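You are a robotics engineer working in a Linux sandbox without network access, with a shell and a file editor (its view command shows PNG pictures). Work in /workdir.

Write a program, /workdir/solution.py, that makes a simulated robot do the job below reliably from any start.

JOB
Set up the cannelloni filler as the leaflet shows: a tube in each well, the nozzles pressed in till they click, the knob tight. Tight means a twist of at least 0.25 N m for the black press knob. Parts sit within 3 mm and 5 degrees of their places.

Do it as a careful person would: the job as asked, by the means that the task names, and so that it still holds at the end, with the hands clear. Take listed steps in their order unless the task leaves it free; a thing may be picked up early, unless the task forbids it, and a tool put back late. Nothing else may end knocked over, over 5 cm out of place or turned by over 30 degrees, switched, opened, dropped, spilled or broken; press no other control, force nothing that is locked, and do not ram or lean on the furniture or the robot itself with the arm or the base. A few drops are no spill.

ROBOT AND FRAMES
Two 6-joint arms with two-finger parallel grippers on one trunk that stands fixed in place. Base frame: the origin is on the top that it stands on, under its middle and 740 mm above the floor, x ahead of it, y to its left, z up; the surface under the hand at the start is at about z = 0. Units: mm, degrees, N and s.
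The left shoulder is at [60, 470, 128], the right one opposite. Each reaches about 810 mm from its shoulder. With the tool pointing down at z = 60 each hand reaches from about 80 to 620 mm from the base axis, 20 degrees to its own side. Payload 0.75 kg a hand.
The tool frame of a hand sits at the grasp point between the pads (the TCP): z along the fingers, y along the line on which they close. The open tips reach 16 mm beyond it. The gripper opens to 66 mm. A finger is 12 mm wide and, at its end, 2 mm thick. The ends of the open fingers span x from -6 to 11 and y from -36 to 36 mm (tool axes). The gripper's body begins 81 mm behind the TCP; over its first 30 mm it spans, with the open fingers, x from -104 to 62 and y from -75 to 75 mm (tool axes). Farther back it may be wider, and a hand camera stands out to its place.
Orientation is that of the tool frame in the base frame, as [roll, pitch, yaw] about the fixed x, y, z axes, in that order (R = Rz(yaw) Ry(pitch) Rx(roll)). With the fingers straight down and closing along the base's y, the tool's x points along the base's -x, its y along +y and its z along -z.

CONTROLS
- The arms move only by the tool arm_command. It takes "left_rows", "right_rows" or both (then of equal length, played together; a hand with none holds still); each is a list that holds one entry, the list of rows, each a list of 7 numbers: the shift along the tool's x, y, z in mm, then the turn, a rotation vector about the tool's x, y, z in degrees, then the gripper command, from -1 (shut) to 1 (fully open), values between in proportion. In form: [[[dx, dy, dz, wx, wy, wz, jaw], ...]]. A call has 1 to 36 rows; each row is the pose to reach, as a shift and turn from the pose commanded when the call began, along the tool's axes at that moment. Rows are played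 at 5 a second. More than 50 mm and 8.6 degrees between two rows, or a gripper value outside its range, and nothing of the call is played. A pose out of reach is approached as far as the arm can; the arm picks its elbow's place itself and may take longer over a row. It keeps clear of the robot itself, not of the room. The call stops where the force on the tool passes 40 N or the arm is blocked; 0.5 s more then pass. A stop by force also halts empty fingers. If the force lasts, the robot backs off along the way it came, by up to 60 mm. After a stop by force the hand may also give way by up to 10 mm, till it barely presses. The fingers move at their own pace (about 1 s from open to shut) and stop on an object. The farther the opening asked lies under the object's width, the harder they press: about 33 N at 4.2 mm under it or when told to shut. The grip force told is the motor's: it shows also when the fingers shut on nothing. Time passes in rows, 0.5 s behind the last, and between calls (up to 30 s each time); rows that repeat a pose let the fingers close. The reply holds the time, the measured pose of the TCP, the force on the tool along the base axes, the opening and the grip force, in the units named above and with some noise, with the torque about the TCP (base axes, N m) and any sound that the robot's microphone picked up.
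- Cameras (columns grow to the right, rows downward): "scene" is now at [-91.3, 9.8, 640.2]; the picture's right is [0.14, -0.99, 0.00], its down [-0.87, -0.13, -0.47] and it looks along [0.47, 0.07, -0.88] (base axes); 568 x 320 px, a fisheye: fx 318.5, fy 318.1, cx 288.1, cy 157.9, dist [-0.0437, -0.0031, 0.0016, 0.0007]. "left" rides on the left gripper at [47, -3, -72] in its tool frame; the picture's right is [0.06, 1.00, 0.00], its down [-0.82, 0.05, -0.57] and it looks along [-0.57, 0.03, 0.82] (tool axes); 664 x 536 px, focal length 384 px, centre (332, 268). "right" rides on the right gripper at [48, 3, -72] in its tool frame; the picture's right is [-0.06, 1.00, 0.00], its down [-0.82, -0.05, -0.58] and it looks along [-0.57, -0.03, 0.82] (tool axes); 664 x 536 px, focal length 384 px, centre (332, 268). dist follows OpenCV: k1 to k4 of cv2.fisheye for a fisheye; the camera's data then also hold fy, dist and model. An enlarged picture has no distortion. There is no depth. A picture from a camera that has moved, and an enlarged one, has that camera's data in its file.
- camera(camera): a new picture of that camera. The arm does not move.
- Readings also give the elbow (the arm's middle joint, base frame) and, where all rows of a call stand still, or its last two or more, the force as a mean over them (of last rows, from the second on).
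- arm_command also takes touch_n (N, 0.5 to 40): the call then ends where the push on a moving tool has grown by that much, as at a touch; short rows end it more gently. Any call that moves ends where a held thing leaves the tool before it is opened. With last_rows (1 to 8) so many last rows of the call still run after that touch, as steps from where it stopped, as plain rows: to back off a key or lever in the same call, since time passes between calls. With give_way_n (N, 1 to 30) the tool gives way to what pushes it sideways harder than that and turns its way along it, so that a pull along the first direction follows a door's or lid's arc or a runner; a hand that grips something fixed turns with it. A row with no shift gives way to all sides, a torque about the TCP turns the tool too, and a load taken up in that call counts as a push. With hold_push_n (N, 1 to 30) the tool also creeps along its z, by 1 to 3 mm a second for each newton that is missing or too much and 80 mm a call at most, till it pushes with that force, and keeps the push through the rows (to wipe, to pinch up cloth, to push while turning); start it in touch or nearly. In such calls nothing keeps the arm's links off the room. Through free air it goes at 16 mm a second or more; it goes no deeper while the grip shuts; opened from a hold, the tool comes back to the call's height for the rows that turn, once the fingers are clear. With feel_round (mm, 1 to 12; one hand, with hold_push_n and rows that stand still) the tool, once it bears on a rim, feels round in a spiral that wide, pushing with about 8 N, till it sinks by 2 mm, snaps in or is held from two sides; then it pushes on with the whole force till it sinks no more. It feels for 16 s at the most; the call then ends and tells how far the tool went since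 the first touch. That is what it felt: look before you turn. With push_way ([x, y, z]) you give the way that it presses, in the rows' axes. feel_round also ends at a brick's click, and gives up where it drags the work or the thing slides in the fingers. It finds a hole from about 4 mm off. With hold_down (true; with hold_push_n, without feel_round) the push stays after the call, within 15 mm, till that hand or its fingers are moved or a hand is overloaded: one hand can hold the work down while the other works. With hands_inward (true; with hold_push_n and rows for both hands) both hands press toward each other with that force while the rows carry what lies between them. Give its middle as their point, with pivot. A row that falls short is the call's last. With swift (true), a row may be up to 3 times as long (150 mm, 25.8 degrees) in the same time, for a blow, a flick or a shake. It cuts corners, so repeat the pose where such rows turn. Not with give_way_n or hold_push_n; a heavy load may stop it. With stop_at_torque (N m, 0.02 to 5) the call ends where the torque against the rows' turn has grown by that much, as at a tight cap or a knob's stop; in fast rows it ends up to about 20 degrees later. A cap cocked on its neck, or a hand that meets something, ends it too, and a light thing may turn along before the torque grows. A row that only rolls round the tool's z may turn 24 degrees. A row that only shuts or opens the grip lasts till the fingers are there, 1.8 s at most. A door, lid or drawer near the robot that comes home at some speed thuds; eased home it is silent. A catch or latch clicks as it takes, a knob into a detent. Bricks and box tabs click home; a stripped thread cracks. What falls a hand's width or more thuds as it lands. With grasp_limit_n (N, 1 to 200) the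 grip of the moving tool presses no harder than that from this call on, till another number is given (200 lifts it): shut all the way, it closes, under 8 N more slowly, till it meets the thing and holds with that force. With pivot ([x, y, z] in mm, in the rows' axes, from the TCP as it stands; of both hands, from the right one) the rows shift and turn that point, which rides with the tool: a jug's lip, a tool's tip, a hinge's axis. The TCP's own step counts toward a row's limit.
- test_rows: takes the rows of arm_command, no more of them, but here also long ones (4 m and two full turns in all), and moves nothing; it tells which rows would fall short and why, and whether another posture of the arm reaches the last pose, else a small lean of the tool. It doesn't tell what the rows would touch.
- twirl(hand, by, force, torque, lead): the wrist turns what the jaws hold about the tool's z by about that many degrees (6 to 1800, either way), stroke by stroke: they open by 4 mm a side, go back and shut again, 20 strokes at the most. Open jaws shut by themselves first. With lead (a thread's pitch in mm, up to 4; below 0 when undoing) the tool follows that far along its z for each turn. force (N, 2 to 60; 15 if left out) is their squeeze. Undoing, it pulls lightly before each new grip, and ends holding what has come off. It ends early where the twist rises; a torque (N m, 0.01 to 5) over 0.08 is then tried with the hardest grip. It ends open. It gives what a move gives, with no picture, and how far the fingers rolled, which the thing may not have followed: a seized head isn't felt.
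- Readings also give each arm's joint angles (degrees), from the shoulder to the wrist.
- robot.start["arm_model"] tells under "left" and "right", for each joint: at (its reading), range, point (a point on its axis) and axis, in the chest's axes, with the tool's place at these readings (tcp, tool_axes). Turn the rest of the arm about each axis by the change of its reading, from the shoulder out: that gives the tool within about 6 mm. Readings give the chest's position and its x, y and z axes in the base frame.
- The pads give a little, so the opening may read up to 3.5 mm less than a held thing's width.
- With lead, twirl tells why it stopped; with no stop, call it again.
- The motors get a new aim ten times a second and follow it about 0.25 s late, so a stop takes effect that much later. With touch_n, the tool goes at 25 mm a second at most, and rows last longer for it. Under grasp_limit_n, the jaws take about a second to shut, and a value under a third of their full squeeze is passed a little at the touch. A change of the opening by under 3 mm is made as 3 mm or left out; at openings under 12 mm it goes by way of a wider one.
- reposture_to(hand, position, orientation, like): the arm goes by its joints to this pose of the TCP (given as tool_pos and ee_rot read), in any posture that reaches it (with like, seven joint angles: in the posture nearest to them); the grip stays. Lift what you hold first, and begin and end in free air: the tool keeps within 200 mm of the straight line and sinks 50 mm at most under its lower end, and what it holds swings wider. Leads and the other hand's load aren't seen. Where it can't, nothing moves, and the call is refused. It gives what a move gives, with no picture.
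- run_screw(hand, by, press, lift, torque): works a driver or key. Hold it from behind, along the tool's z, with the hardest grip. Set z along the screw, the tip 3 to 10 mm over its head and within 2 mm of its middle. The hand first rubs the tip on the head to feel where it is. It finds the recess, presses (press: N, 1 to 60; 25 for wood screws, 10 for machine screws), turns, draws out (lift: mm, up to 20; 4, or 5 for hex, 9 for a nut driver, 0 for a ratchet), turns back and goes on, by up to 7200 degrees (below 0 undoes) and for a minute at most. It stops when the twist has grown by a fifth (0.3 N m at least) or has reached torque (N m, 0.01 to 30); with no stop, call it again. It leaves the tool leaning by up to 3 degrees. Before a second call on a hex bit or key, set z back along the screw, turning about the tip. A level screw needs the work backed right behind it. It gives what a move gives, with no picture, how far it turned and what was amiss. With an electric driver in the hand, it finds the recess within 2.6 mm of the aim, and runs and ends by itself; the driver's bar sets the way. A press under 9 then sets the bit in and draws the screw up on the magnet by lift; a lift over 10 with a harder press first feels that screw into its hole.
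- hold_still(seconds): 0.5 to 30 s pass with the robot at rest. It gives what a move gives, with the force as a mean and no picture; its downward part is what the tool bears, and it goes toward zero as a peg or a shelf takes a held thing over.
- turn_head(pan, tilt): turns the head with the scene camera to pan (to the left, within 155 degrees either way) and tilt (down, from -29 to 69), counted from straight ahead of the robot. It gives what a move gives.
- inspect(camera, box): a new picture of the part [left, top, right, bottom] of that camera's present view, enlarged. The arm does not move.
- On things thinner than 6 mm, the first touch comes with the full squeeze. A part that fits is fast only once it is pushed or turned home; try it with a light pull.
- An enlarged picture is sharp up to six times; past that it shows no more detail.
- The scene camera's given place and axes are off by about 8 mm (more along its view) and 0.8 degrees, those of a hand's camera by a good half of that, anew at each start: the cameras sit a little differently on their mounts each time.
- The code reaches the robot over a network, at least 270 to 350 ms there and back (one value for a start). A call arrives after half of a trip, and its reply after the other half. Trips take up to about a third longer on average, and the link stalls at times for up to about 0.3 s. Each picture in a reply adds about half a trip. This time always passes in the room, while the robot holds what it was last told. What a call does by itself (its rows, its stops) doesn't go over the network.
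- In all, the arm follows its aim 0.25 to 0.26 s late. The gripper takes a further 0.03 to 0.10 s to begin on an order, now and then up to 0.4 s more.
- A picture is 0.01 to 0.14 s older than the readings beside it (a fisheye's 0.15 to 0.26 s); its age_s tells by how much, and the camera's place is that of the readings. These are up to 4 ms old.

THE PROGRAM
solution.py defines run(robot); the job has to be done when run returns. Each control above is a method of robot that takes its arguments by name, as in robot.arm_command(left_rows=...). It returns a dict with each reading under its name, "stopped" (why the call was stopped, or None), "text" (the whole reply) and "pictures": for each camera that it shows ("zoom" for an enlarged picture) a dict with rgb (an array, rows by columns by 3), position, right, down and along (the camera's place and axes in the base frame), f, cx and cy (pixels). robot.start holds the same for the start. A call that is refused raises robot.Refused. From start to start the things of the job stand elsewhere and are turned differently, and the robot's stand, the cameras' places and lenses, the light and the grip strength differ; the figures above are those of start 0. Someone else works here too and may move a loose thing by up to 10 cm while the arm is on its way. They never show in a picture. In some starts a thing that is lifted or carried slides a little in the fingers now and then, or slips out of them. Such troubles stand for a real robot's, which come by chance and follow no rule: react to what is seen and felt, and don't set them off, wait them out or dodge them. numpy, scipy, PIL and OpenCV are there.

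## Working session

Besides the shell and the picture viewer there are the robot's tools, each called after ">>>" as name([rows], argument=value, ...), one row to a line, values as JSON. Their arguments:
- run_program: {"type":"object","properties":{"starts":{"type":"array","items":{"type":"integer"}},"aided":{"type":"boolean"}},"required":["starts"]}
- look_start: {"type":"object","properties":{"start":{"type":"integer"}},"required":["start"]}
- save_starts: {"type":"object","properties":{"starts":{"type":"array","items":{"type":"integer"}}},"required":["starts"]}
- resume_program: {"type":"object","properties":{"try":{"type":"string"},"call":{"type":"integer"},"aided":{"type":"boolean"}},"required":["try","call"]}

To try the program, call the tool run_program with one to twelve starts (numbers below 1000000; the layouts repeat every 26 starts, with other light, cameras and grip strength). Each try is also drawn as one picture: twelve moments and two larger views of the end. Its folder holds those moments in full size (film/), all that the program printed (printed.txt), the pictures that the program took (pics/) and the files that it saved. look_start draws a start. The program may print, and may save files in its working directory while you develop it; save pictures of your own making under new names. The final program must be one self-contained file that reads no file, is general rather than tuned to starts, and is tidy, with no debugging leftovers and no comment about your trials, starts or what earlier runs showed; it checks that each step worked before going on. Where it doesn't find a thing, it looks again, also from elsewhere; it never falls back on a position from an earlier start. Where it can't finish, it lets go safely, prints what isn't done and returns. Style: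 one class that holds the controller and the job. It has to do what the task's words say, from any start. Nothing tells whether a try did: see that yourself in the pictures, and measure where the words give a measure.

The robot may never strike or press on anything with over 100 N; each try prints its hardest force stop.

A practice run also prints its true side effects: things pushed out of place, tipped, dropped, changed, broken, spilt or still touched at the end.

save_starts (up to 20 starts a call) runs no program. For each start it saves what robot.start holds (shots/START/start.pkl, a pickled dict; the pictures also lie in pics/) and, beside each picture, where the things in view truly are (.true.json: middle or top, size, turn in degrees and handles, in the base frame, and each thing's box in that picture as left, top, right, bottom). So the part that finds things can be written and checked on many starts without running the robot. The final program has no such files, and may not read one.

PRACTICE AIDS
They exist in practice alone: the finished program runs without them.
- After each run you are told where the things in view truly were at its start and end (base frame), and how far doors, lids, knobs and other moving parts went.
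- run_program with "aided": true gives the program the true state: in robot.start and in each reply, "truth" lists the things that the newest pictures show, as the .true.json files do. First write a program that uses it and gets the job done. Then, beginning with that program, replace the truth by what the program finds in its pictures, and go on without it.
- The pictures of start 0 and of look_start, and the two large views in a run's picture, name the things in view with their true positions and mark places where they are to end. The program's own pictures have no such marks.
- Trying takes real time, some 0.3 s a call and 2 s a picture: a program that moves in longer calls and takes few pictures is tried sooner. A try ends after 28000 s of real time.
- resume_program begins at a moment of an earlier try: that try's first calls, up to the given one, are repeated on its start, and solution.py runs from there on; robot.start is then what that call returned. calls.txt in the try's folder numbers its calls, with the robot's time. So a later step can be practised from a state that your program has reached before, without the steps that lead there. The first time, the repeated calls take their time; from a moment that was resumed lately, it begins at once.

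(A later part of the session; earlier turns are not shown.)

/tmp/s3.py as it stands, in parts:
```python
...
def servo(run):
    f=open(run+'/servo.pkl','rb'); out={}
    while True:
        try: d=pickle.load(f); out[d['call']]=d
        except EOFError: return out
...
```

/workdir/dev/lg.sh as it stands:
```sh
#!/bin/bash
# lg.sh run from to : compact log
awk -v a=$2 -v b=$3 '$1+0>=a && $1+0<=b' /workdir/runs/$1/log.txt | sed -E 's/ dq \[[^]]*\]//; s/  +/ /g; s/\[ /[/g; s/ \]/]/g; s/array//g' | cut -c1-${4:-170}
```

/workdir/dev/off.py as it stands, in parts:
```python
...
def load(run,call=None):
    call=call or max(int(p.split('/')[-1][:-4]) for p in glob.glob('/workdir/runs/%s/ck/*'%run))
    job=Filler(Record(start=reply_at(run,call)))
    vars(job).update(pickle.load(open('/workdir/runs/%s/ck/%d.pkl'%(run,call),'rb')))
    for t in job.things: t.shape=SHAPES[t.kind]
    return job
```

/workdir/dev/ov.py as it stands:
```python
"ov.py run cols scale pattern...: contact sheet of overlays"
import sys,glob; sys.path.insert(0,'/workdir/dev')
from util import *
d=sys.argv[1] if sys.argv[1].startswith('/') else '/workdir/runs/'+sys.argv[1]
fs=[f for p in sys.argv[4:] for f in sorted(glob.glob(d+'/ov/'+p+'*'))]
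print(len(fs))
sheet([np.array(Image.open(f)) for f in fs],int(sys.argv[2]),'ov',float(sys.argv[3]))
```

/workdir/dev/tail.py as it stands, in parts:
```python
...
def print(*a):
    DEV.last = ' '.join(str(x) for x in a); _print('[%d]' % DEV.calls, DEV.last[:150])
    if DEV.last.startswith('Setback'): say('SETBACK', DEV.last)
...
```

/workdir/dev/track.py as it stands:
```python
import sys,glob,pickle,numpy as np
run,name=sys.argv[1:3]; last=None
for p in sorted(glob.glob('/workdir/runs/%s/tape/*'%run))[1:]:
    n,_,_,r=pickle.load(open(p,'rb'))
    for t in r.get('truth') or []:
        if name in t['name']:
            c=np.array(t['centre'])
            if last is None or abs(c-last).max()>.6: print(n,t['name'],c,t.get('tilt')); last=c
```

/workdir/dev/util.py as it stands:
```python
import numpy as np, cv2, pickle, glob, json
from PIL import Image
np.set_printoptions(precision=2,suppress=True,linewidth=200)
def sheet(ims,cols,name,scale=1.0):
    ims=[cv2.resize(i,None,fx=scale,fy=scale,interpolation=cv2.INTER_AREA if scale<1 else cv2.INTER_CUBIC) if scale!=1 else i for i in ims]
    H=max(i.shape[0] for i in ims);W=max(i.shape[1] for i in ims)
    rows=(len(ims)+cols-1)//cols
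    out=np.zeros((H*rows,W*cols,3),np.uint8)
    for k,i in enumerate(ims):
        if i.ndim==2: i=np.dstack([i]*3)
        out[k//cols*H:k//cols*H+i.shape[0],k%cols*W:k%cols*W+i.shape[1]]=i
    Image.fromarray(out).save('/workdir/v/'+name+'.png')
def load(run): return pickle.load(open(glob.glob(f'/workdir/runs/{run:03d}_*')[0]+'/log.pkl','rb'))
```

```bash
cd /workdir && python dev/track.py 033_start82 disc; awk '$1>=421 && $1<=468' runs/033_start82/log.txt | sed -E 's/  +/ /g; s/\[ /[/g; s/ \]/]/g' | cut -c1-150
```

```text
419 white nozzle disc [325.  10. 125.] 0
646 white nozzle disc [326.  10. 125.] 0
676 white nozzle disc [331.  12. 125.] 0
677 white nozzle disc [333.  12. 125.] 0
679 white nozzle disc [334.  12. 125.] 0
421 pick/glide r 4 pad [535.7 -429. 33.4] err [0.8 -0.8 0.6] dq [-0. 0.09 -0.33 -0.29 0.22 0.5] F [-0.1 -0.3 3.] w 56.6 0.0
422 pick/glide r 6 pad [537.6 -419.5 8.9] err [0.4 0.8 0.7] dq [0.16 -0.03 -0.14 -0.21 0.08 0.29] F [-0.9 -0.8 2.9] w 56.6 0.1
423 pick/set_jaws r 3 pad [537.2 -418.5 7.8] err [-0.4 1. -1.1] dq [-0.04 0.17 0.03 0.44 0.05 -0.73] F [-1.9 0.3 1.8] w 38.4 28.4
424 lift/glide r 6 pad [536.8 -418.5 31.1] err [-0.8 1.1 -2.8] dq [-0. 0.51 -0.24 0.27 0.41 -0.49] F [1.3 0.5 -3.7] w 38.4 27.6
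425 fit measure_grip knob share 0.73 n 74 [0.2 -0.2 0.4 0.5 -1.5 -1.7]
425 fit measure_grip knob share 0.87 n 87 [0.1 -0.2 0.6 0.7 -2.9 -2.3]
427 travel/cross r 51 pad [324.2 8.7 222.7] err [-0.6 -0. -2.5] dq [0.1 -0.22 0.86 -0.13 -0.61 -0.09] F [5.4 11.1 3.] w 37.7 26.4
428 fit measure_grip knob share 0.79 n 76 [0.1 0. 2.5 0.4 0.4 -1.4]
428 fit measure_anchor piston share 0.17 n 12 [-2.2 -0.3 -0.1 0. 0. -0.]
429 put/glide r 4 pad [324.1 6.2 218.1] err [0.2 -2.2 -0.3] dq [-0.21 -0.02 -0.04 0.28 0.51 -0.23] F [-3.9 -8.2 -2.1] w 37.7 26.1
430 settle/nudge r 3 pad [325.2 9.3 220.4] err [1.2 0.9 2.3] dq [-0.05 0.41 -1.1 -0.05 0.58 0.52] F [-3.7 -9.2 -4.5] w 37.7 26.7
431 settle/nudge r 3 pad [323.2 7.7 218.2] err [-0.8 -0.8 -0.2] dq [0.07 -0.17 0.31 -0.07 0.01 -0.1] F [4.3 11.8 3.5] w 37.7 26.7
432 settle/nudge r 3 pad [323.4 9.3 218.] err [-0.6 0.9 -0.2] dq [-0.02 -0.06 0.11 0.3 -0.24 -0.1] F [-3.3 -8.2 -4.1] w 37.7 26.4
433 settle/nudge r 3 pad [323.9 9. 217.9] err [-0.2 0.6 -0.2] dq [0.13 0.15 -0.18 -0.25 0.09 0.14] F [4.7 11.7 4.5] w 37.7 26.0
434 lower/nudge r 6 pad [324.1 8.9 217.3] err [-0.1 0.1 11.8] dq [0.12 -1.02 -0.27 -0.28 -0.21 0.05] F [-0.8 0.3 12.1] w 37.7 26.1
435 lower/wiggle r 24 pad [324.3 9.1 217.2] err [0.2 0.3 11.8] dq [0.12 -0.72 -0.81 -0.32 0.21 -0.08] F [-4.7 -9.4 4.1] w 37.7 26.4
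436 put/glide r 5 pad [324.7 9. 227.9] err [0.8 0.6 0.4] dq [0.02 0.25 -0.46 -0.18 0.19 -0.53] F [1.4 2.4 -3.] w 37.7 26.6
437 fit measure_grip knob share 0.84 n 81 [-0. 0.1 0.2 0.7 0.4 -0.7]
437 fit measure_anchor piston share 0.17 n 12 [0.8 -3.2 0.6 -0. -0. 0.]
438 put/glide r 3 pad [324.8 9.3 217.4] err [1. 0.8 -1.2] dq [-0.02 -0.29 0.83 -0.14 -1.06 0.46] F [0.7 3.8 4.5] w 37.7 26.4
439 settle/nudge r 3 pad [324.2 7.3 218.1] err [0.5 -1.1 0.7] dq [-0.07 -0.09 0.01 -0.06 0.16 0.02] F [5.2 10.8 3.] w 37.7 26.1
440 settle/nudge r 3 pad [324.4 8.7 219.4] err [0.7 0.4 1.3] dq [-0.12 -0.02 -0.19 0.19 -0.07 -0.02] F [-4. -8.3 -4.6] w 37.7 26.2
441 lower/nudge r 6 pad [324.2 9.1 217.2] err [0.2 0.4 11.5] dq [0.18 -0.57 -0.99 -0.49 0.4 0.1] F [0.5 2.4 13.3] w 37.7 26.7
442 lower/wiggle r 24 pad [322.7 8.5 217.4] err [-1.3 -0.2 11.7] dq [0.28 -0.81 -0.67 -0.43 0.41 -0.06] F [-4.9 -8.2 5.5] w 37.7 26.4
443 put/glide r 5 pad [321.7 8.3 226.7] err [-2.1 -0.2 -0.9] dq [0.16 0.1 -0.09 0.11 0.43 -0.04] F [-1.7 -3. -2.3] w 37.7 26.2
444 fit measure_grip knob share 0.82 n 81 [0. 0. -0.1 0.3 0.2 -0.2]
444 fit measure_anchor piston share 0.19 n 13 [0.2 -3.3 0.6 -0. -0. 0.]
445 put/glide r 3 pad [323.1 8. 218.] err [0.2 -0.1 -0.5] dq [-0. -0.12 0.34 -0.06 -0.28 0.2] F [5.3 13. 3.6] w 37.7 26.2
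446 lower/nudge r 6 pad [323.4 8.5 217.3] err [0.4 0. 11.8] dq [0.14 -0.87 -0.51 -0.49 -0.01 0.02] F [-1.6 -1.6 8.8] w 37.7 26.2
447 lower/wiggle r 24 pad [323.7 8.8 217.3] err [0.7 0.3 11.8] dq [0.11 -0.78 -0.66 -0.45 0.02 -0.12] F [-4.7 -10. 4.8] w 37.7 26.1
448 put/glide r 5 pad [322.9 6.6 234.1] err [0. -1.5 6.6] dq [-0.1 -0.3 -0.75 0.1 0.7 -0.28] F [2.3 4.2 0.2] w 37.7 26.1
449 fit measure_grip knob share 0.83 n 82 [0. 0. -0. 0.2 0.1 -0.]
449 fit measure_anchor piston share 0.19 n 14 [-0.2 -2.7 0.5 -0. -0. 0.]
450 put/glide r 4 pad [325.3 8.3 217.4] err [0.7 1.1 -1.1] dq [-0. 0.02 0.23 -0.06 -0.52 -0.03] F [4. 9.3 5.8] w 37.7 26.6
451 settle/nudge r 3 pad [325.2 8.1 217.5] err [0.7 0.9 0.1] dq [0.07 -0.01 0.1 -0.28 -0.39 0.25] F [5. 10.8 5.5] w 37.7 26.6
452 settle/nudge r 3 pad [324.4 7.2 217.5] err [-0. -0. 0.] dq [-0.01 -0.15 0.27 0.01 -0.25 -0.02] F [4.8 11.1 5.7] w 37.7 25.8
453 lower/nudge r 5 pad [323.9 6.6 217.3] err [-0.7 -0.9 11.8] dq [0.24 -0.67 -0.93 -0.53 0.75 -0.05] F [-4.3 -7.3 10.1] w 37.7 26.3
454 lower/wiggle r 24 pad [323.4 7.9 216.4] err [-1.1 0.4 10.9] dq [0.25 -0.35 -1.34 -0.32 0.91 -0.07] F [-4.6 -9.6 8.5] w 37.7 26.9
455 put/glide r 5 pad [323.4 7.6 219.6] err [-1.1 0.4 -7.9] dq [-0.02 0.99 -0.43 0.4 0.79 -0.33] F [2.9 5.6 3.] w 37.7 25.4
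456 fit measure_grip knob share 0.81 n 79 [0.2 -0. -0.3 0.1 1.2 -0.]
456 fit measure_anchor piston share 0.20 n 12 [0.7 -4.1 0.8 -0. -0. 0.]
457 put/glide r 3 pad [324.7 10.4 222.5] err [-0.6 0.7 4.4] dq [0.03 -0.27 -0.33 0.15 0.01 0.08] F [-2.4 -4.2 -1.5] w 37.7 26.4
458 settle/nudge r 4 pad [325.4 9.5 216.6] err [0.1 -0.2 -1.5] dq [0.07 -0.23 0.75 -0.23 -0.55 0.31] F [1.1 4.4 7.4] w 37.7 26.5
459 lower/nudge r 5 pad [325.2 9.7 216.5] err [-0.2 -0.3 11.4] dq [0.1 -0.98 -0.3 -0.26 -0.07 -0.06] F [-2. -5. 6.4] w 37.7 26.1
460 lower/wiggle r 24 pad [325.2 10.3 216.7] err [-0.2 0.3 11.6] dq [0.07 -0.49 -1.24 -0.08 0.62 -0.27] F [-5.7 -9.2 4.1] w 37.7 26.0
461 put/glide r 10 pad [325.3 8.4 227.7] err [-0. -1.3 0.6] dq [-0.1 0.35 -0.82 0.11 0.99 -0.36] F [-5.3 -8.6 -5.7] w 37.7 26.1
462 fit measure_grip knob share 0.73 n 71 [0. 0. -0.1 -0.1 0.4 -0.1]
462 fit measure_grip knob share 0.78 n 76 [0. -0. -0.1 0.7 0.4 0.2]
462 fit measure_anchor piston share 0.18 n 13 [0.2 -3.8 0.7 -0. -0. 0.]
463 put/glide r 4 pad [324.2 9.7 217.5] err [2.3 -0.3 -0.6] dq [-0.24 0.04 0.07 -0. -0.26 -0.39] F [6. 12.5 5.2] w 37.7 26.1
464 settle/nudge r 3 pad [322.4 10.1 217.3] err [0.6 0. -0.2] dq [-0.02 -0.13 0.3 -0.08 -0.34 0.35] F [5.7 12.1 4.3] w 37.7 26.0
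465 lower/nudge r 6 pad [322.1 10.3 216.6] err [0.2 -0. 11.5] dq [0.26 -1. -0.19 -0.74 -0.26 0.18] F [-3.1 -5.1 7.7] w 37.7 26.7
466 lower/wiggle r 25 pad [320.2 10.7 216.4] err [-1.8 0.4 11.4] dq [0.38 -0.8 -0.6 -0.49 0.26 0.34] F [-2.6 -6.6 5.6] w 37.7 26.5
467 put/glide r 10 pad [319.5 9.9 227.9] err [-2.3 -0.1 0.8] dq [0.28 0.03 -0.23 -0.15 0.49 0.32] F [-3.5 -6.6 -3.2] w 37.7 26.3
467 SETBACK Setback: the knob does not go in.
467 RECOVER Setback: the knob does not go in.
468 lift/glide r 8 pad [320.9 8.8 230.5] err [1.4 -1.1 -0.4] dq [-0.19 -0.15 0.34 0.03 -0.18 -0.3] F [-4.8 -8.8 -5.5] w 37.7 25.9
```

```bash
cd /workdir && python dev/ov.py 033_start82 3 0.66 425_ 428_ 456_ && bash dev/lg.sh 033_start82 479 600 140 | grep -E "fit|lower/|SETB|travel" | head -70
```

```text
6
480 travel/cross r 14 pad [416.1 -161.7 54.9] err [0.4 -0. 0.1] F [0.8 0.1 2.4] w 55.7 0.1
481 fit refit knob share 0.88 n 99 [0.1 -0. -2.6 -0.3 -0.4 0.2]
481 fit refit knob share 0.68 n 93 [-0. 0.1 2.3 -0.2 0.3 0.2]
490 fit measure_grip knob share 0.80 n 82 [-0.4 0.2 0.1 -0.4 -1.1 0.7]
491 travel/cross r 12 pad [320.9 10.9 224.8] err [-2.2 1.5 -1.3] F [7.5 11. 4.2] w 38.6 27.7
492 fit measure_grip knob share 0.82 n 83 [-0.1 0.1 0.2 0.2 -0.3 0.4]
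492 fit measure_anchor piston share 0.17 n 12 [1.6 -1.2 0.4 -0. -0. 0.]
495 lower/nudge r 6 pad [322.7 10.2 215.7] err [-0.6 0.7 11.5] F [-1.5 -2. 8.7] w 38.5 27.8
496 lower/wiggle r 24 pad [323.3 11. 215.] err [-0.1 1.5 10.7] F [-5.8 -7.6 4.3] w 38.4 27.2
498 fit measure_grip knob share 0.68 n 69 [0.3 0. -0.6 -0.2 -1.9 1.1]
498 fit measure_grip knob share 0.86 n 92 [0.2 -0. -0.3 -0.2 -4.2 1.5]
498 fit measure_anchor piston share 0.14 n 10 [2.8 -0.7 0.5 -0. -0. 0.]
502 lower/nudge r 6 pad [323.8 9.6 215.5] err [0.6 0. 11.6] F [-2. -2.2 10.1] w 38.4 27.6
503 lower/wiggle r 24 pad [323.4 10.4 214.7] err [0.2 0.8 10.8] F [-5.3 -8. 4.4] w 37.9 26.8
505 fit measure_grip knob share 0.82 n 86 [0.2 0.2 -0.5 0.1 -0.4 0.6]
505 fit measure_anchor piston share 0.19 n 13 [3.2 -1.7 0.7 -0. -0. -0.]
509 lower/nudge r 5 pad [321.6 9.2 214.8] err [-0.6 0. 11.4] F [-1.5 -3.1 12.3] w 37.9 26.3
510 lower/wiggle r 24 pad [322.5 10.6 214.6] err [0.4 1.4 11.2] F [-4.9 -7.2 5.6] w 37.9 25.8
512 fit measure_grip knob share 0.91 n 97 [0.2 -0.1 -0.2 0.3 -0.5 0.9]
512 fit measure_anchor piston share 0.16 n 11 [1.6 -2.4 0.6 -0. -0. 0.]
517 lower/nudge r 6 pad [324.7 8.9 214.4] err [0.8 0.8 11.3] F [-1.8 -4.4 8.4] w 37.9 26.1
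518 lower/wiggle r 24 pad [324.7 10.1 214.5] err [0.8 1.9 11.4] F [-4.4 -6.9 5.3] w 37.9 26.1
520 fit measure_grip knob share 0.89 n 95 [0. -0. -0. 0.2 -0.3 0.4]
520 fit measure_anchor piston share 0.17 n 12 [1.3 -1.9 0.5 -0. -0. 0.]
525 lower/nudge r 5 pad [323.8 10.7 214.4] err [-0.9 -0.1 11.4] F [-2.9 -2. 8.3] w 37.9 25.7
526 lower/wiggle r 24 pad [324.6 10.7 214.4] err [-0. -0.1 11.4] F [-5.4 -7.7 5.] w 37.9 26.1
528 fit measure_grip knob share 0.84 n 90 [0. -0. -0. 0.1 -0.1 0.2]
528 fit measure_anchor piston share 0.19 n 13 [2.5 -2.8 0.7 -0. -0. -0.]
531 lower/nudge r 5 pad [320.6 11.4 214.4] err [-0.5 0.3 11.3] F [0.6 -1.8 14.1] w 37.9 26.3
532 lower/wiggle r 24 pad [319.1 14.4 213.9] err [-2.1 3.4 10.8] F [-5.1 -8.4 5.6] w 37.9 26.1
533 SETBACK Setback: the knob does not go in.
535 travel/cross r 12 pad [409.5 -147.7 37.8] err [0.2 1.4 0.8] F [0.7 0.1 2.4] w 37.9 25.2
536 fit measure_grip knob share 0.79 n 84 [0.2 -0.1 -0.2 0.1 -0.6 0.3]
545 travel/cross r 19 pad [416.4 -161.5 56.4] err [0.9 -0.1 0.9] F [0.3 -0.9 2.1] w 55.9 0.1
546 fit refit knob share 0.94 n 104 [-0.7 1.4 -2.1 -0.4 -0.3 -0.2]
546 fit refit knob share 0.60 n 81 [-0.8 1.5 3.1 -0.3 -0.3 -0.3]
551 fit measure_grip knob share 0.81 n 86 [-0.2 -0.1 -0.3 0.3 0.4 0.2]
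552 travel/cross r 15 pad [323.7 8.8 221.] err [-0. 0. -2.5] F [7.1 11.6 3.8] w 38.6 27.6
553 fit measure_grip knob share 0.81 n 87 [0. 0. 0.1 0.4 -0.3 0.2]
553 fit measure_anchor piston share 0.21 n 17 [-1.3 0.4 -0.7 -0. -0. -0.]
555 lower/nudge r 6 pad [323.6 10. 214.1] err [-0.3 1. 12.5] F [-1.2 -1.3 12.2] w 38.5 27.1
556 lower/wiggle r 24 pad [325. 10.4 213.8] err [1.1 1.4 12.3] F [-5.1 -8.4 4.9] w 38.4 26.4
558 fit measure_grip knob share 0.83 n 87 [0.1 0. -0.1 0.2 2. 1.2]
558 fit measure_anchor piston share 0.23 n 19 [1.2 -1.3 -0.3 0. 0. -0.]
564 lower/nudge r 6 pad [324.4 8.6 213.9] err [0.4 -0.4 12.4] F [0.8 1.2 14.7] w 38.4 26.3
565 lower/wiggle r 24 pad [325.8 8.9 198.7] err [1.8 -0.1 -2.7] F [-3.2 -5.5 -4.1] w 38.1 26.1
566 lower/nudge r 4 pad [325.7 9.3 196.9] err [1.7 0.2 1.] F [2.9 4.1 7.6] w 38.1 25.7
567 fit measure_grip knob share 0.75 n 80 [0.1 -0. -0.4 0.1 0. 0.7]
570 fit check knob share 0.86 n 95 [2. -0.5 -0.8 0.2 0.7 -1.6]
572 travel/cross l 21 pad [326.8 36.3 211.4] err [2.5 0.5 -2.5] F [-2.1 4.8 -0.2] w 56.3 0.0
573 fit measure_knob knob share 0.79 n 69 [-0. 0.5 -0.6 0.4 0. -0.1]
573 fit measure_knob knob share 0.82 n 71 [0. 0.5 -0.6 0.5 0. -15.]
573 fit measure_knob knob share 0.80 n 70 [-0. 0.5 -0.6 0.5 -0. 14.9]
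585 fit measure_knob knob share 0.86 n 95 [0.5 0.7 -1.5 -0. 0.1 -18.9]
585 fit measure_knob knob share 0.85 n 94 [0.5 0.6 -1.5 -0.1 0.1 10.9]
585 fit measure_knob knob share 0.87 n 96 [0.5 0.7 -1.5 -0. 0. -4.]
597 fit measure_knob knob share 0.92 n 101 [-0.1 0.3 -0.5 0.1 -0. 14.1]
597 fit measure_knob knob share 0.92 n 101 [-0.1 0.3 -0.5 0.1 -0. -0.8]
597 fit measure_knob knob share 0.93 n 102 [-0.1 0.2 -0.5 0. -0.1 -15.7]
```

View /workdir/v/ov.png

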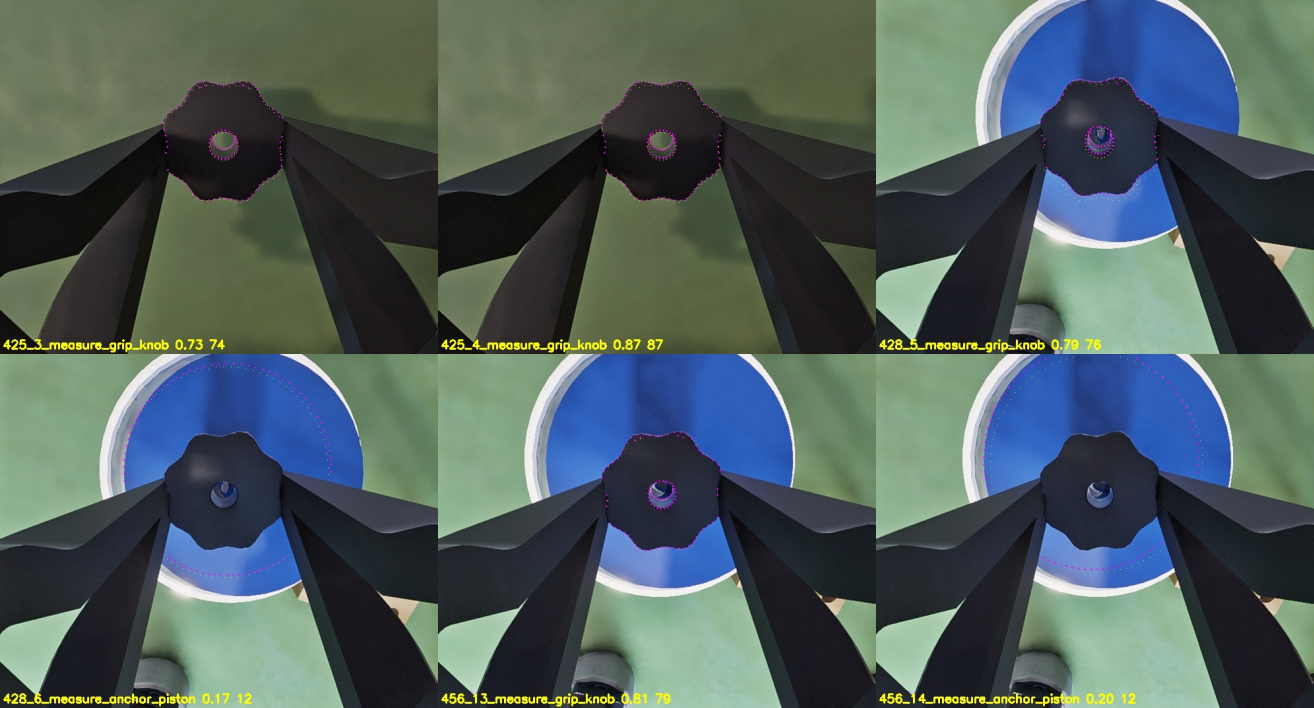

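```bash
cd /workdir && python dev/track.py 033_start82 piston; python dev/track.py 033_start82 barrel; echo; python dev/track.py 032_start82 piston;  python dev/track.py 032_start82 barrel | tail -4; python dev/ov.py 032_start82 3 0.66 418_ 433_ 
```

```text
419 blue piston [325.  11. 183.] 13
429 blue piston [325.  13. 183.] 8
430 blue piston [325.  12. 183.] 10
431 blue piston [325.  13. 183.] 8
432 blue piston [325.  12. 183.] 9
433 blue piston [325.  13. 183.] 8
434 blue piston [324.  14. 184.] 3
435 blue piston [325.  14. 184.] 3
436 blue piston [325.  12. 183.] 9
438 blue piston [325.  14. 184.] 3
439 blue piston [325.  13. 183.] 7
440 blue piston [325.  12. 183.] 9
441 blue piston [325.  14. 184.] 3
443 blue piston [325.  12. 183.] 9
445 blue piston [325.  13. 183.] 7
446 blue piston [325.  14. 184.] 3
448 blue piston [325.  12. 183.] 10
450 blue piston [325.  14. 184.] 4
454 blue piston [325.  13. 184.] 2
455 blue piston [325.  11. 183.] 8
458 blue piston [325.  13. 184.] 1
460 blue piston [325.  14. 184.] 1
461 blue piston [325.  12. 183.] 8
465 blue piston [325.  13. 184.] 2
467 blue piston [325.  12. 183.] 9
495 blue piston [325.  14. 184.] 1
496 blue piston [325.  13. 184.] 3
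497 blue piston [325.  12. 183.] 8
502 blue piston [325.  14. 184.] 2
503 blue piston [324.  13. 184.] 2
504 blue piston [325.  12. 183.] 8
507 blue piston [325.  13. 184.] 2
509 blue piston [324.  14. 184.] 2
510 blue piston [325.  13. 184.] 3
511 blue piston [325.  12. 183.] 9
517 blue piston [325.  14. 184.] 3
519 blue piston [325.  12. 183.] 9
522 blue piston [325.  13. 184.] 6
523 blue piston [325.  14. 184.] 4
524 blue piston [325.  13. 184.] 4
525 blue piston [325.  14. 184.] 3
527 blue piston [325.  12. 183.] 8
529 blue piston [325.  14. 184.] 3
532 blue piston [325.  13. 183.] 7
533 blue piston [325.  12. 183.] 9
555 blue piston [324.  14. 184.] 2
556 blue piston [324.  13. 184.] 2
557 blue piston [324.  12. 183.] 7
559 blue piston [324.  13. 184.] 2
562 blue piston [325.  12. 183.] 6
563 blue piston [324.  13. 184.] 2
564 blue piston [324.  14. 184.] 0
565 blue piston [325.  10. 160.] 0
675 blue piston [326.  10. 160.] 0
676 blue piston [331.  12. 160.] 0
677 blue piston [333.  13. 160.] 0
419 clear barrel [325.   9. 145.] 0
434 clear barrel [325.  11. 145.] 0
435 clear barrel [325.  12. 145.] 0
436 clear barrel [325.  11. 145.] 0
438 clear barrel [325.  12. 145.] 0
439 clear barrel [325.  11. 145.] 0
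441 clear barrel [325.  12. 145.] 0
443 clear barrel [325.  11. 145.] 0
446 clear barrel [325.  12. 145.] 0
448 clear barrel [325.  11. 145.] 0
450 clear barrel [325.  12. 145.] 0
453 clear barrel [325.  12. 146.] 0
454 clear barrel [325.  12. 145.] 0
455 clear barrel [325.  11. 145.] 0
460 clear barrel [325.  12. 145.] 0
461 clear barrel [325.  11. 145.] 0
465 clear barrel [325.  12. 145.] 0
467 clear barrel [325.  11. 145.] 0
495 clear barrel [325.  12. 145.] 0
497 clear barrel [325.  11. 145.] 0
502 clear barrel [325.  12. 145.] 0
504 clear barrel [325.  11. 145.] 0
509 clear barrel [325.  12. 145.] 0
511 clear barrel [325.  11. 145.] 0
517 clear barrel [325.  12. 145.] 0
519 clear barrel [325.  11. 145.] 0
525 clear barrel [325.  12. 145.] 0
527 clear barrel [325.  11. 145.] 0
529 clear barrel [325.  12. 145.] 0
533 clear barrel [325.  11. 145.] 0
555 clear barrel [325.  12. 145.] 0
556 clear barrel [324.  11. 145.] 0
562 clear barrel [325.  11. 145.] 0
564 clear barrel [324.  12. 146.] 0
565 clear barrel [324.  11. 145.] 0
634 clear barrel [325.  11. 145.] 0
644 clear barrel [325.  10. 145.] 0
675 clear barrel [326.  10. 145.] 0
676 clear barrel [330.  12. 145.] 0
677 clear barrel [332.  13. 145.] 0
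678 clear barrel [333.  13. 145.] 0

344 blue piston [ 431. -262.   20.] 0
405 blue piston [ 430. -263.   20.] 0
406 blue piston [ 428. -264.   43.] 1
408 blue piston [ 402. -133.  251.] 34
409 blue piston [323.  13. 230.] 1
411 blue piston [323.  11. 224.] 0
412 blue piston [324.  11. 213.] 1
413 blue piston [322.  12. 191.] 1
414 blue piston [325.  10. 163.] 2
416 blue piston [325.  11. 160.] 0
464 blue piston [325.  10. 160.] 0
465 blue piston [322.   9. 160.] 0
466 blue piston [323.   9. 160.] 0
510 blue piston [322.   9. 160.] 0
519 blue piston [323.   9. 160.] 0
465 clear barrel [321.  10. 145.] 0
466 clear barrel [321.   9. 145.] 0
510 clear barrel [321.  10. 145.] 0
519 clear barrel [321.   9. 145.] 0
3
```

View /workdir/v/ov.png

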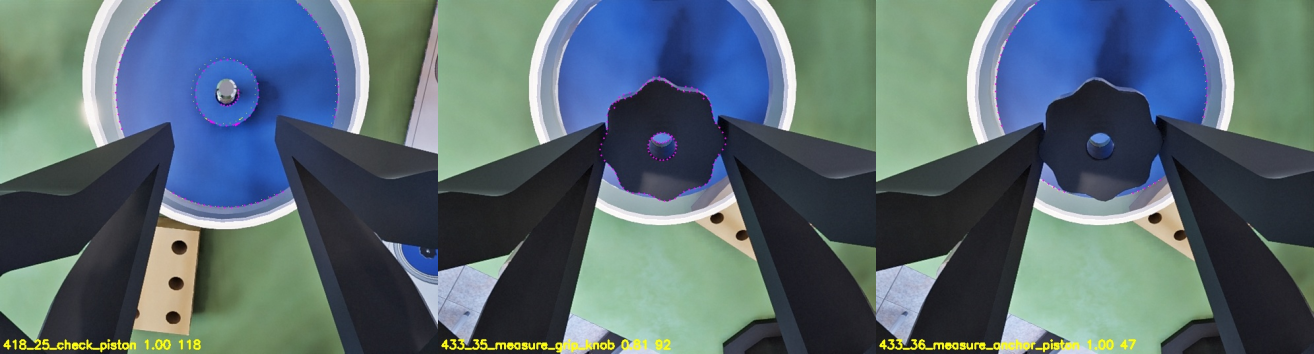

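```bash
cd /workdir && awk '($1>=572 && $1<=586) || ($1>=640 && $1<=692)' runs/033_start82/log.txt | grep -v "fit " | sed -E 's/  +/ /g; s/\[ /[/g; s/ \]/]/g' | cut -c1-160; python - <<'E'
import pickle,numpy as np
np.set_printoptions(precision=1,suppress=True,linewidth=200)
f=open('/workdir/runs/033_start82/servo.pkl','rb')
while True:
    try: d=pickle.load(f)
    except EOFError: break
    if 572<=d['call']<=586 or 655<=d['call']<=680:
        r=pickle.load(open('/workdir/runs/033_start82/tape/%04d.pkl'%d['call'],'rb'))[3]
        print(d['call'],d['who'][-1],d['order'],np.delete(r['left_joint angles'],2),r['left_joint angles'][2],r['left_wrist_torque'])
E
```

```text
572 travel/cross l 21 pad [326.8 36.3 211.4] err [2.5 0.5 -2.5] dq [-0.26 0.68 -0.7 -0.03 0.47 -0.27] F [-2.1 4.8 -0.2] w 56.3 0.0
574 tighten/glide l 15 pad [328.1 4.8 197.4] err [4.9 -1.4 -0.9] dq [-0.33 2.19 -3.97 -0.12 1.65 0.01] F [-4.8 9.4 -4.8] w 56.3 0.0
575 settle/nudge l 9 pad [323.1 7.8 196.5] err [-0.1 1.5 -0.9] dq [-0.09 -0.13 0.42 0.04 0.13 0.01] F [7.7 -13.5 4.6] w 56.3 0.1
576 tighten/relax l 2 pad [324.8 5.6 200.7] err [1.7 -2.2 4.2] dq [-0.01 1.69 -4.11 -0.1 1.7 -0.23] F [-4.5 9.4 -4.1] w 56.3 0.0
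577 stroke/set_jaws l 3 pad [323.3 4.2 199.1] err [0.2 -3.6 2.6] dq [0.18 1.67 -3.74 0. 1.4 -0.1] F [-1.9 2.6 1.5] w 41.4 9.8
578 stroke/nudge l 8 pad [323.6 4.3 199.] err [0.5 -3.5 3.5] dq [0.13 2.17 -4.9 0.03 2.07 -0.06] F [2.2 -5.3 13.4] w 41.4 10.2
579 roll/roll l 22 pad [322. 11.2 196.6] err [0. -1.3 0.9] dq [0.04 2.49 -4.99 0.07 2.79 0.17] F [-7.4 9.4 1.8] w 41.3 10.0
579 >> roll 150 q3 19.2 q6 0.2 tilt 1.5 T 0.02
580 roll/roll l 22 pad [325.7 6.8 194.1] err [0.4 -2.2 -1.4] dq [0.08 2.7 -4.91 -0.02 2.56 0.31] F [0.1 -2.6 10.9] w 41.2 10.8
580 >> roll 150 q3 19.3 q6 -149.7 tilt 1.5 T 0.04
581 stroke/relax l 2 pad [326.3 6.5 194.3] err [0.5 -0.3 0.2] dq [-0.03 3.66 -7.3 -0.03 3.91 -0.72] F [-2.9 5.7 0.4] w 40.3 10.0
582 stroke/set_jaws l 3 pad [327.2 5.3 198.4] err [1.4 -1.4 4.3] dq [-0.05 2.19 -5.23 -0.02 2.3 -0.48] F [-1.8 2.6 -0.6] w 56.3 0.1
583 roll/roll l 8 pad [325.3 8.1 185.5] err [2.9 -2.2 -8.7] dq [-0.14 2.95 -3.96 -0.05 1.64 -0.64] F [4.1 -5.2 -0.2] w 56.3 0.1
583 >> roll -150 q3 15.4 q6 -0.2 tilt 2.1 T 0.01
584 roll/roll l 8 pad [325.8 4.6 198.] err [2.2 -1. 3.9] dq [-0.13 2.36 -5.48 -0.08 2.43 -0.28] F [-2.7 3.8 -0.3] w 56.3 0.0
584 >> roll -150 q3 13.8 q6 150.2 tilt 0.8 T -0.01
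586 tighten/glide l 12 pad [327.5 3.9 195.1] err [4.1 -3.1 -1.8] dq [-0.27 2.93 -5.2 0.17 2.26 -0.37] F [6.8 -13.3 2.5] w 56.3 0.1
640 tighten/relax l 2 pad [325.8 5.4 199.5] err [1.6 -2.2 4.5] dq [-0.01 1.62 -3.98 -0.04 1.77 -0.21] F [-5.4 9.2 -4.6] w 56.4 0.1
641 stroke/set_jaws l 3 pad [323.7 4.4 199.4] err [-0.5 -3.2 4.4] dq [0.19 1.59 -3.92 0.06 1.77 -0.47] F [-1.4 0.3 0.9] w 41.4 10.3
642 stroke/nudge l 8 pad [323.9 4.3 198.6] err [-0.2 -3.3 4.6] dq [0.19 2.14 -5.02 0.03 2.41 -0.51] F [-6.6 11.3 4.5] w 41.4 10.2
643 roll/roll l 22 pad [322.6 10.3 195.9] err [-0.5 -2.1 1.9] dq [0.14 2.11 -4.4 0.06 2.46 0.28] F [-1.1 -0.4 11.3] w 41.4 10.3
643 >> roll 150 q3 22.9 q6 -0.3 tilt 0.8 T 0.08
644 roll/roll l 22 pad [326.1 6.4 194.3] err [-0.3 -2.4 0.3] dq [0.15 1.36 -2.64 0.04 1.25 0.45] F [-7.8 10. 1.2] w 41.3 9.6
644 >> roll 150 q3 24.7 q6 -149.8 tilt 0.6 T 0.04
645 stroke/relax l 2 pad [326.1 6.3 194.3] err [0. -0. 0.] dq [-0. 3.19 -6.15 0. 3.85 -0.25] F [-8. 13. -0.6] w 41.4 10.1
646 stroke/set_jaws l 3 pad [329.8 3.7 191.2] err [3.7 -2.7 -3.1] dq [-0.22 3.32 -5.78 0.06 2.61 -0.41] F [2.2 -5.2 0.7] w 56.3 0.1
647 roll/roll l 8 pad [326.5 8.5 198.9] err [3.7 -1.3 4.6] dq [-0.22 3.07 -6.89 -0.14 3.31 -0.75] F [-4.1 5.9 -2.4] w 56.3 0.1
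647 >> roll -150 q3 17.8 q6 -0.5 tilt 0.1 T 0.0
648 roll/roll l 8 pad [327.6 2.9 193.3] err [3.7 -2.2 -1.] dq [-0.19 3.63 -6.8 -0.08 3.23 -0.44] F [2.1 -3.3 0.7] w 56.3 0.0
648 >> roll -150 q3 17.9 q6 150.0 tilt 0.6 T 0.01
650 tighten/glide l 9 pad [328.3 3.9 192.6] err [4.9 -2.6 -2.1] dq [-0.29 3.33 -5.9 -0.08 2.76 -0.54] F [7.8 -14. 3.5] w 56.3 0.1
651 settle/nudge l 9 pad [324.2 6.8 194.7] err [0.8 0.3 0.] dq [-0.04 -0.97 1.82 -0.13 -1.27 -0.01] F [3.4 -6.4 -0.1] w 56.3 0.1
652 tighten/relax l 2 pad [325.1 5.2 200.6] err [0.9 -1.6 5.9] dq [0. 0.79 -2.69 -0.02 1.09 -0.27] F [-6.1 10.1 -4.3] w 56.3 0.0
653 stroke/set_jaws l 3 pad [323.5 4. 199.6] err [-0.6 -2.7 4.9] dq [0.13 2.65 -6.08 0.19 3.2 -0.45] F [-4.3 4.1 0.8] w 38.5 10.2
654 stroke/nudge l 8 pad [323.5 3.8 198.7] err [-0.7 -3. 5.] dq [0.18 0.95 -2.82 0.12 1.1 -0.44] F [-2.9 3.2 5.4] w 38.4 9.9
655 roll/roll l 22 pad [322.9 10.3 195.5] err [-0.2 -1.2 1.7] dq [0.08 2.27 -4.69 0.01 2.75 0.18] F [-5.2 6.5 3.2] w 38.4 9.5
655 >> roll 150 q3 21.8 q6 -0.4 tilt 0.9 T 0.03
656 roll/roll l 22 pad [326.2 6.4 193.9] err [-0.2 -1.5 0.2] dq [0.1 1.8 -3.47 0.01 1.96 0.31] F [-4. 5.8 5.5] w 38.4 9.7
656 >> roll 150 q3 23.0 q6 -149.9 tilt 0.9 T 0.0
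657 stroke/relax l 2 pad [326.2 6.2 193.9] err [-0. -0.1 0.] dq [0.01 1.75 -3.39 -0.01 2.08 -0.09] F [-5.8 10. 0.3] w 38.4 9.9
658 stroke/set_jaws l 3 pad [327.4 5.3 197.8] err [1.2 -1.1 3.9] dq [-0.04 1.9 -4.48 -0.03 2.22 -0.17] F [-3.2 5.5 -2.3] w 56.4 0.1
659 roll/roll l 8 pad [326.5 6.9 185.6] err [3.7 -3. -8.4] dq [-0.17 3.66 -5.35 -0.03 2.34 -0.65] F [5.4 -9.1 0.1] w 56.4 0.0
659 >> roll -150 q3 17.6 q6 -0.5 tilt 1.5 T 0.05
660 roll/roll l 8 pad [327.9 2.2 185.7] err [4. -3.1 -8.2] dq [-0.17 4.13 -6.34 -0.11 2.83 -0.55] F [1.1 -2.1 -2.4] w 56.4 0.0
660 >> roll -150 q3 16.6 q6 149.6 tilt 1.5 T -0.05
662 tighten/glide l 11 pad [327.8 2.5 189.5] err [3.7 -3.3 -1.9] dq [-0.25 2.57 -4.45 0.2 1.86 -0.55] F [7.8 -13.7 4.8] w 56.4 0.1
663 settle/nudge l 9 pad [325. 5.6 189.2] err [0.9 -0.1 -0.3] dq [-0.07 -0.25 0.52 -0.03 -0.5 0.02] F [8.3 -13.9 4.5] w 56.4 0.1
664 tighten/relax l 2 pad [327. 3.6 193.6] err [2.1 -2.1 4.4] dq [-0.06 1.21 -3.18 -0.07 1.24 -0.24] F [-5.9 10.5 -4.9] w 56.4 0.0
665 stroke/set_jaws l 3 pad [324.1 1.6 190.9] err [-0.9 -4.1 1.7] dq [0.25 1.99 -4.12 0.13 1.86 -0.39] F [-3.6 3.4 0.] w 40.5 11.3
666 stroke/nudge l 8 pad [324.1 1.5 190.7] err [-0.9 -4.1 2.5] dq [0.26 2.6 -5.47 0.1 2.69 -0.42] F [-6.4 8.3 2.9] w 40.5 10.8
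667 TEXT arm_command stopped in row 11 (left hand): the torque grew by the amount asked; the commanded pose is now the measured one stopped in row 11 (left hand
667 roll/roll l 22 pad [315.1 3.9 189.9] err [0. 0. 0.] dq [0. 0. 0. 0. 0. 0.] F [-5.7 10.8 -1.2] w 38.6 9.6
667 >> roll 150 q3 22.3 q6 89.9 tilt 1.9 T -0.09
668 snug/set_jaws l 3 pad [315. 4. 189.8] err [-0.1 0. -0.2] dq [0. 0.6 -1.12 0. 0.73 0.49] F [3.5 -7.5 8.9] w 38.5 27.0
669 roll/roll l 2 pad [314.6 4.3 189.7] err [-0.4 0.2 -0.3] dq [0.05 0.65 -1.18 -0.05 0.88 2.11] F [2.3 -4.2 7.6] w 38.4 27.3
669 >> roll 4 q3 21.1 q6 88.5 tilt 2.2 T 0.19
670 roll/roll l 2 pad [314.7 4.4 189.9] err [-0.3 0.3 -0.1] dq [0.02 0.36 -0.66 -0.02 0.54 2.5] F [-4.7 5.6 -0.2] w 38.4 26.2
670 >> roll 4 q3 21.6 q6 85.4 tilt 2.1 T 0.3
671 roll/roll l 2 pad [314.2 4.9 189.9] err [-0.7 0.5 -0.1] dq [0.03 -0.08 0.18 0.01 0.14 2.94] F [-1.4 -0.7 4.6] w 38.1 26.3
671 >> roll 4 q3 22.4 q6 82.3 tilt 2.1 T 0.26
672 roll/roll l 2 pad [313.2 5.6 189.9] err [-1.7 1.1 -0.1] dq [0.09 0.02 -0.01 0.05 0.53 2.9] F [-9. 13.6 -0.4] w 37.8 25.4
672 >> roll 4 q3 22.3 q6 78.8 tilt 2.4 T 0.29
673 roll/roll l 2 pad [312.5 6. 189.7] err [-2.3 1.4 -0.3] dq [0.15 0.05 -0.02 -0.03 0.7 3.04] F [-0.3 -2.4 8.] w 37.7 25.5
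673 >> roll 4 q3 22.2 q6 75.4 tilt 2.6 T 0.35
674 roll/roll l 2 pad [312.2 6.4 189.7] err [-2.7 1.6 -0.2] dq [0.14 -0.07 0.21 0.06 0.64 3.86] F [-2.3 -0.4 6.8] w 37.5 24.5
674 >> roll 4 q3 22.5 q6 72.7 tilt 2.7 T 0.46
675 roll/roll l 2 pad [312. 7.2 189.8] err [-2.8 2.2 -0.1] dq [0.13 0.1 -0.13 0.01 1.02 3.53] F [-11.3 16.7 0.] w 37.4 24.3
675 >> roll 4 q3 22.1 q6 68.9 tilt 2.9 T 0.35
676 roll/roll l 2 pad [316.5 10. 189.9] err [1.7 5. -0.] dq [-0.42 0.36 -0.64 -0.04 1.39 3.04] F [-7.5 12.7 -0.2] w 37.4 24.2
676 >> roll 4 q3 21.6 q6 64.9 tilt 3.0 T 0.3
677 roll/roll l 2 pad [318.7 11.1 189.7] err [3.9 5.8 -0.3] dq [-0.62 0.53 -0.94 -0.2 1.5 3.88] F [1.7 -1.3 9.8] w 37.4 24.2
677 >> roll 4 q3 21.3 q6 62.3 tilt 2.9 T 0.47
678 roll/roll l 2 pad [318.8 11.7 189.8] err [4. 6.3 -0.2] dq [-0.62 0.21 -0.34 -0.29 1.23 4.15] F [-5. 11.1 2.1] w 37.4 24.7
678 >> roll 4 q3 21.9 q6 59.0 tilt 2.9 T 0.5
679 stroke/relax l 2 pad [318.9 12.2 190.] err [0.1 0.5 0.2] dq [-0.03 -0.31 0.56 -0. -0.26 -0.22] F [1.3 -2.7 3.8] w 37.2 24.0
680 stroke/set_jaws l 3 pad [319.6 11.2 180.4] err [0.8 -0.5 -9.4] dq [-0.06 -0.19 2.33 0.02 -1.43 0.82] F [7.4 -13.9 3.5] w 56.3 0.2
681 SETBACK Setback: the knob is not to be seen on the rod.
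681 RECOVER Setback: the knob is not to be seen on the rod.
682 back_off/set_jaws l 3 pad [319.4 11.6 187.2] err [-0.2 0.4 6.8] dq [0.01 -0.05 -1.33 -0.02 0.8 0.16] F [-3.6 6.6 -4.5] w 65.2 0.1
683 back_off/glide l 14 pad [311.5 27.6 231.8] err [-0.1 2.1 10.3] dq [-0.01 0.04 -2.36 -0.26 1.3 1.] F [-1.3 2.6 -0.6] w 65.2 0.0
684 park/cross l 18 pad [370.3 415.5 289.] err [-4.7 0.7 -0.9] dq [0.19 -1.06 1.32 -0.34 -0.41 1.32] F [5.1 -1.2 3.7] w 65.2 0.1
685 restate left [9.2, -6.1, 0.0, 82.9, -0.2, 102.7, 9.2]
688 SURVEY bas[323 8 20] lea[536 -11 3] blo[264 -193 18]
688 TRUTH noz[335 62 111] t0 noz[378 36 111] t0 noz[291 39 111] t0 noz[332 -37 111] t0 noz[289 -11 111] t0 noz[376 -14 111] t0
688 ADVANCE tightening cpu 16 wall 1229
689 travel/cross l 21 pad [323.9 36.8 205.7] err [-1.2 1.1 -0.8] dq [0.11 -0.27 0.62 -0.14 -0.09 0.2] F [-5.2 8.8 -5.] w 56.3 0.0
690 SETBACK Setback: the knob is not to be seen on the rod.
690 RECOVER Setback: the knob is not to be seen on the rod.
691 park/cross l 16 pad [373.8 414.1 290.7] err [-1.3 -0.6 0.9] dq [0. -0.14 -0.01 0.22 0.21 -0.05] F [6.2 -1.5 2.5] w 56.3 0.0
572 cross [ 59.6  33.4  40.1  -3.  104.6 148.4] [ 59.2  34.4  40.2  -2.8 104.8 147.9] 0.0 [0.14, 0.15, -0.02]
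574 glide [ 61.4  43.1  25.4  -3.  109.8 150.2] [ 60.9  45.6  22.5  -2.9 111.  150. ] 0.0 [-0.17, -0.09, 0.0]
575 nudge [ 61.7  40.7  27.6  -3.  109.8 150.2] [ 61.2  44.7  24.4  -2.9 111.1 150. ] 0.0 [0.18, 0.1, -0.01]
576 relax [ 61.2  43.5  23.7  -2.9 111.3 150. ] [ 61.2  46.5  20.1  -3.  112.9 149.8] 0.0 [-0.24, -0.05, -0.04]
577 set_jaws [ 61.2  43.5  23.7  -2.9 111.3 150. ] [ 61.4  46.5  20.5  -2.9 112.7 149.9] 0.0 [-0.1, -0.09, 0.0]
578 nudge [ 61.2  44.4  24.1  -2.9 111.3 150. ] [ 61.3  47.   19.6  -2.9 113.2 149.9] 0.0 [0.21, 0.19, 0.0]
579 roll [ 61.2  44.4  24.1  -2.9 111.3   0. ] [ 61.2  47.5  19.1  -2.8 114.1   0.1] 0.0 [-0.14, -0.06, 0.02]
580 roll [  61.2   44.4   24.1   -2.9  111.3 -150. ] [  61.3   47.5   19.5   -3.   113.8 -149.8] 0.0 [0.16, 0.14, 0.04]
581 relax [  61.3   46.3   18.9   -2.9  113.9 -149.7] [  61.3   50.1   14.3   -2.9  116.5 -150.4] 0.0 [-0.15, -0.09, -0.06]
582 set_jaws [  61.3   46.3   18.9   -2.9  113.9 -149.7] [  61.2   50.2   13.3   -3.   116.6 -150.2] 0.0 [-0.17, -0.12, -0.01]
583 roll [ 61.3  46.3  18.9  -2.9 113.9   0.4] [ 61.1  50.8  15.   -3.  115.7  -0.3] 0.0 [0.14, 0.1, 0.01]
584 roll [ 61.3  46.3  18.9  -2.9 113.9 150.5] [ 61.1  49.6  14.7  -2.9 115.8 150.2] 0.0 [-0.18, -0.1, -0.01]
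586 glide [ 61.1  40.8  27.7  -2.6 108.3 149.8] [ 60.9  45.7  22.9  -2.7 110.7 149.6] 0.0 [0.22, 0.06, 0.05]
655 roll [ 61.2  43.5  26.3  -3.  109.5  -0.5] [ 61.3  46.1  22.   -3.  112.1  -0.4] 0.0 [0.09, -0.01, 0.03]
656 roll [  61.2   43.5   26.3   -3.   109.5 -150.2] [  61.3   45.9   22.7   -3.   111.5 -149.9] 0.0 [0.13, 0.09, 0.0]
657 relax [  61.3   44.4   22.5   -3.   111.4 -149.9] [  61.3   47.7   19.1   -3.1  113.8 -150. ] 0.0 [-0.17, 0.13, 0.03]
658 set_jaws [  61.3   44.4   22.5   -3.   111.4 -149.9] [  61.3   47.8   18.3   -3.1  113.8 -150.1] 0.0 [0.07, 0.05, 0.03]
659 roll [ 61.3  44.4  22.5  -3.  111.4   0.1] [ 61.1  49.3  17.9  -3.  113.7  -0.5] 0.0 [0.16, 0.06, 0.05]
660 roll [ 61.3  44.4  22.5  -3.  111.4 150.2] [ 61.1  49.1  18.2  -3.1 113.4 149.6] 0.0 [-0.15, -0.04, -0.05]
662 glide [ 61.1  40.6  29.3  -2.6 107.  149.8] [ 60.9  45.4  24.6  -2.6 109.3 149.4] 0.0 [0.2, 0.07, 0.04]
663 nudge [ 61.5  39.6  31.1  -2.6 107.  149.8] [ 61.   43.9  27.6  -2.6 108.5 149.5] 0.0 [-0.02, 0.09, 0.0]
664 relax [ 61.   42.7  26.9  -2.6 108.6 149.5] [ 61.   45.2  24.   -2.7 109.9 149.2] 0.0 [-0.14, -0.07, 0.0]
665 set_jaws [ 61.   42.7  26.9  -2.6 108.6 149.5] [ 61.3  46.2  22.8  -2.5 110.7 149. ] 0.0 [-0.22, -0.02, 0.0]
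666 nudge [ 61.   43.6  27.3  -2.6 108.6 149.5] [ 61.3  46.8  21.6  -2.5 111.5 149.1] 0.0 [-0.18, -0.24, 0.0]
667 roll [ 61.8  45.3  21.8  -2.2 112.3  89.9] [ 61.8  46.9  21.6  -2.2 112.6  89.9] 0.0 [-0.33, -0.23, -0.09]
668 set_jaws [ 61.8  45.3  21.8  -2.2 112.3  89.9] [ 61.8  47.3  20.9  -2.2 113.1  90.3] 0.0 [0.56, 0.38, -0.05]
669 roll [ 61.8  45.3  21.8  -2.2 112.3  86.4] [ 61.8  47.6  20.3  -2.2 113.6  88.5] 0.0 [0.32, 0.29, 0.19]
670 roll [ 61.8  45.3  21.8  -2.2 112.3  82.9] [ 61.8  46.8  21.9  -2.2 112.7  85.4] 0.0 [-0.24, -0.31, 0.3]
671 roll [ 61.8  45.3  21.8  -2.2 112.3  79.4] [ 61.8  46.4  22.6  -2.2 112.3  82.3] 0.0 [-0.42, -0.12, 0.26]
672 roll [ 61.8  45.3  21.8  -2.2 112.3  75.9] [ 61.9  46.7  22.1  -2.1 112.9  78.7] 0.0 [-0.53, -0.17, 0.29]
673 roll [ 61.8  45.3  21.8  -2.2 112.3  72.4] [ 61.9  46.8  21.8  -2.2 113.3  75.3] 0.0 [0.24, 0.09, 0.35]
674 roll [ 61.8  45.3  21.8  -2.2 112.3  68.9] [ 62.   46.6  22.3  -2.2 113.1  72.7] 0.0 [-0.08, -0.15, 0.46]
675 roll [ 61.8  45.3  21.8  -2.2 112.3  65.4] [ 61.9  47.   21.5  -2.2 113.7  68.8] 0.0 [-0.3, -0.25, 0.35]
676 roll [ 61.8  45.3  21.8  -2.2 112.3  61.9] [ 61.4  47.3  20.8  -2.3 114.1  64.9] 0.0 [-0.3, -0.05, 0.3]
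677 roll [ 61.8  45.3  21.8  -2.2 112.3  58.4] [ 61.1  47.   21.4  -2.4 113.8  62.2] 0.0 [0.28, 0.17, 0.47]
678 roll [ 61.8  45.3  21.8  -2.2 112.3  54.9] [ 61.2  46.6  22.2  -2.5 113.4  59. ] 0.0 [-0.31, -0.04, 0.5]
679 relax [ 61.2  45.5  21.5  -2.5 113.5  59. ] [ 61.1  46.5  22.3  -2.5 113.3  58.7] 0.0 [0.1, -0.09, -0.08]
680 set_jaws [ 61.2  45.5  21.5  -2.5 113.5  59. ] [ 61.1  46.5  24.4  -2.5 112.   59.8] 0.0 [0.15, 0.18, -0.02]
```

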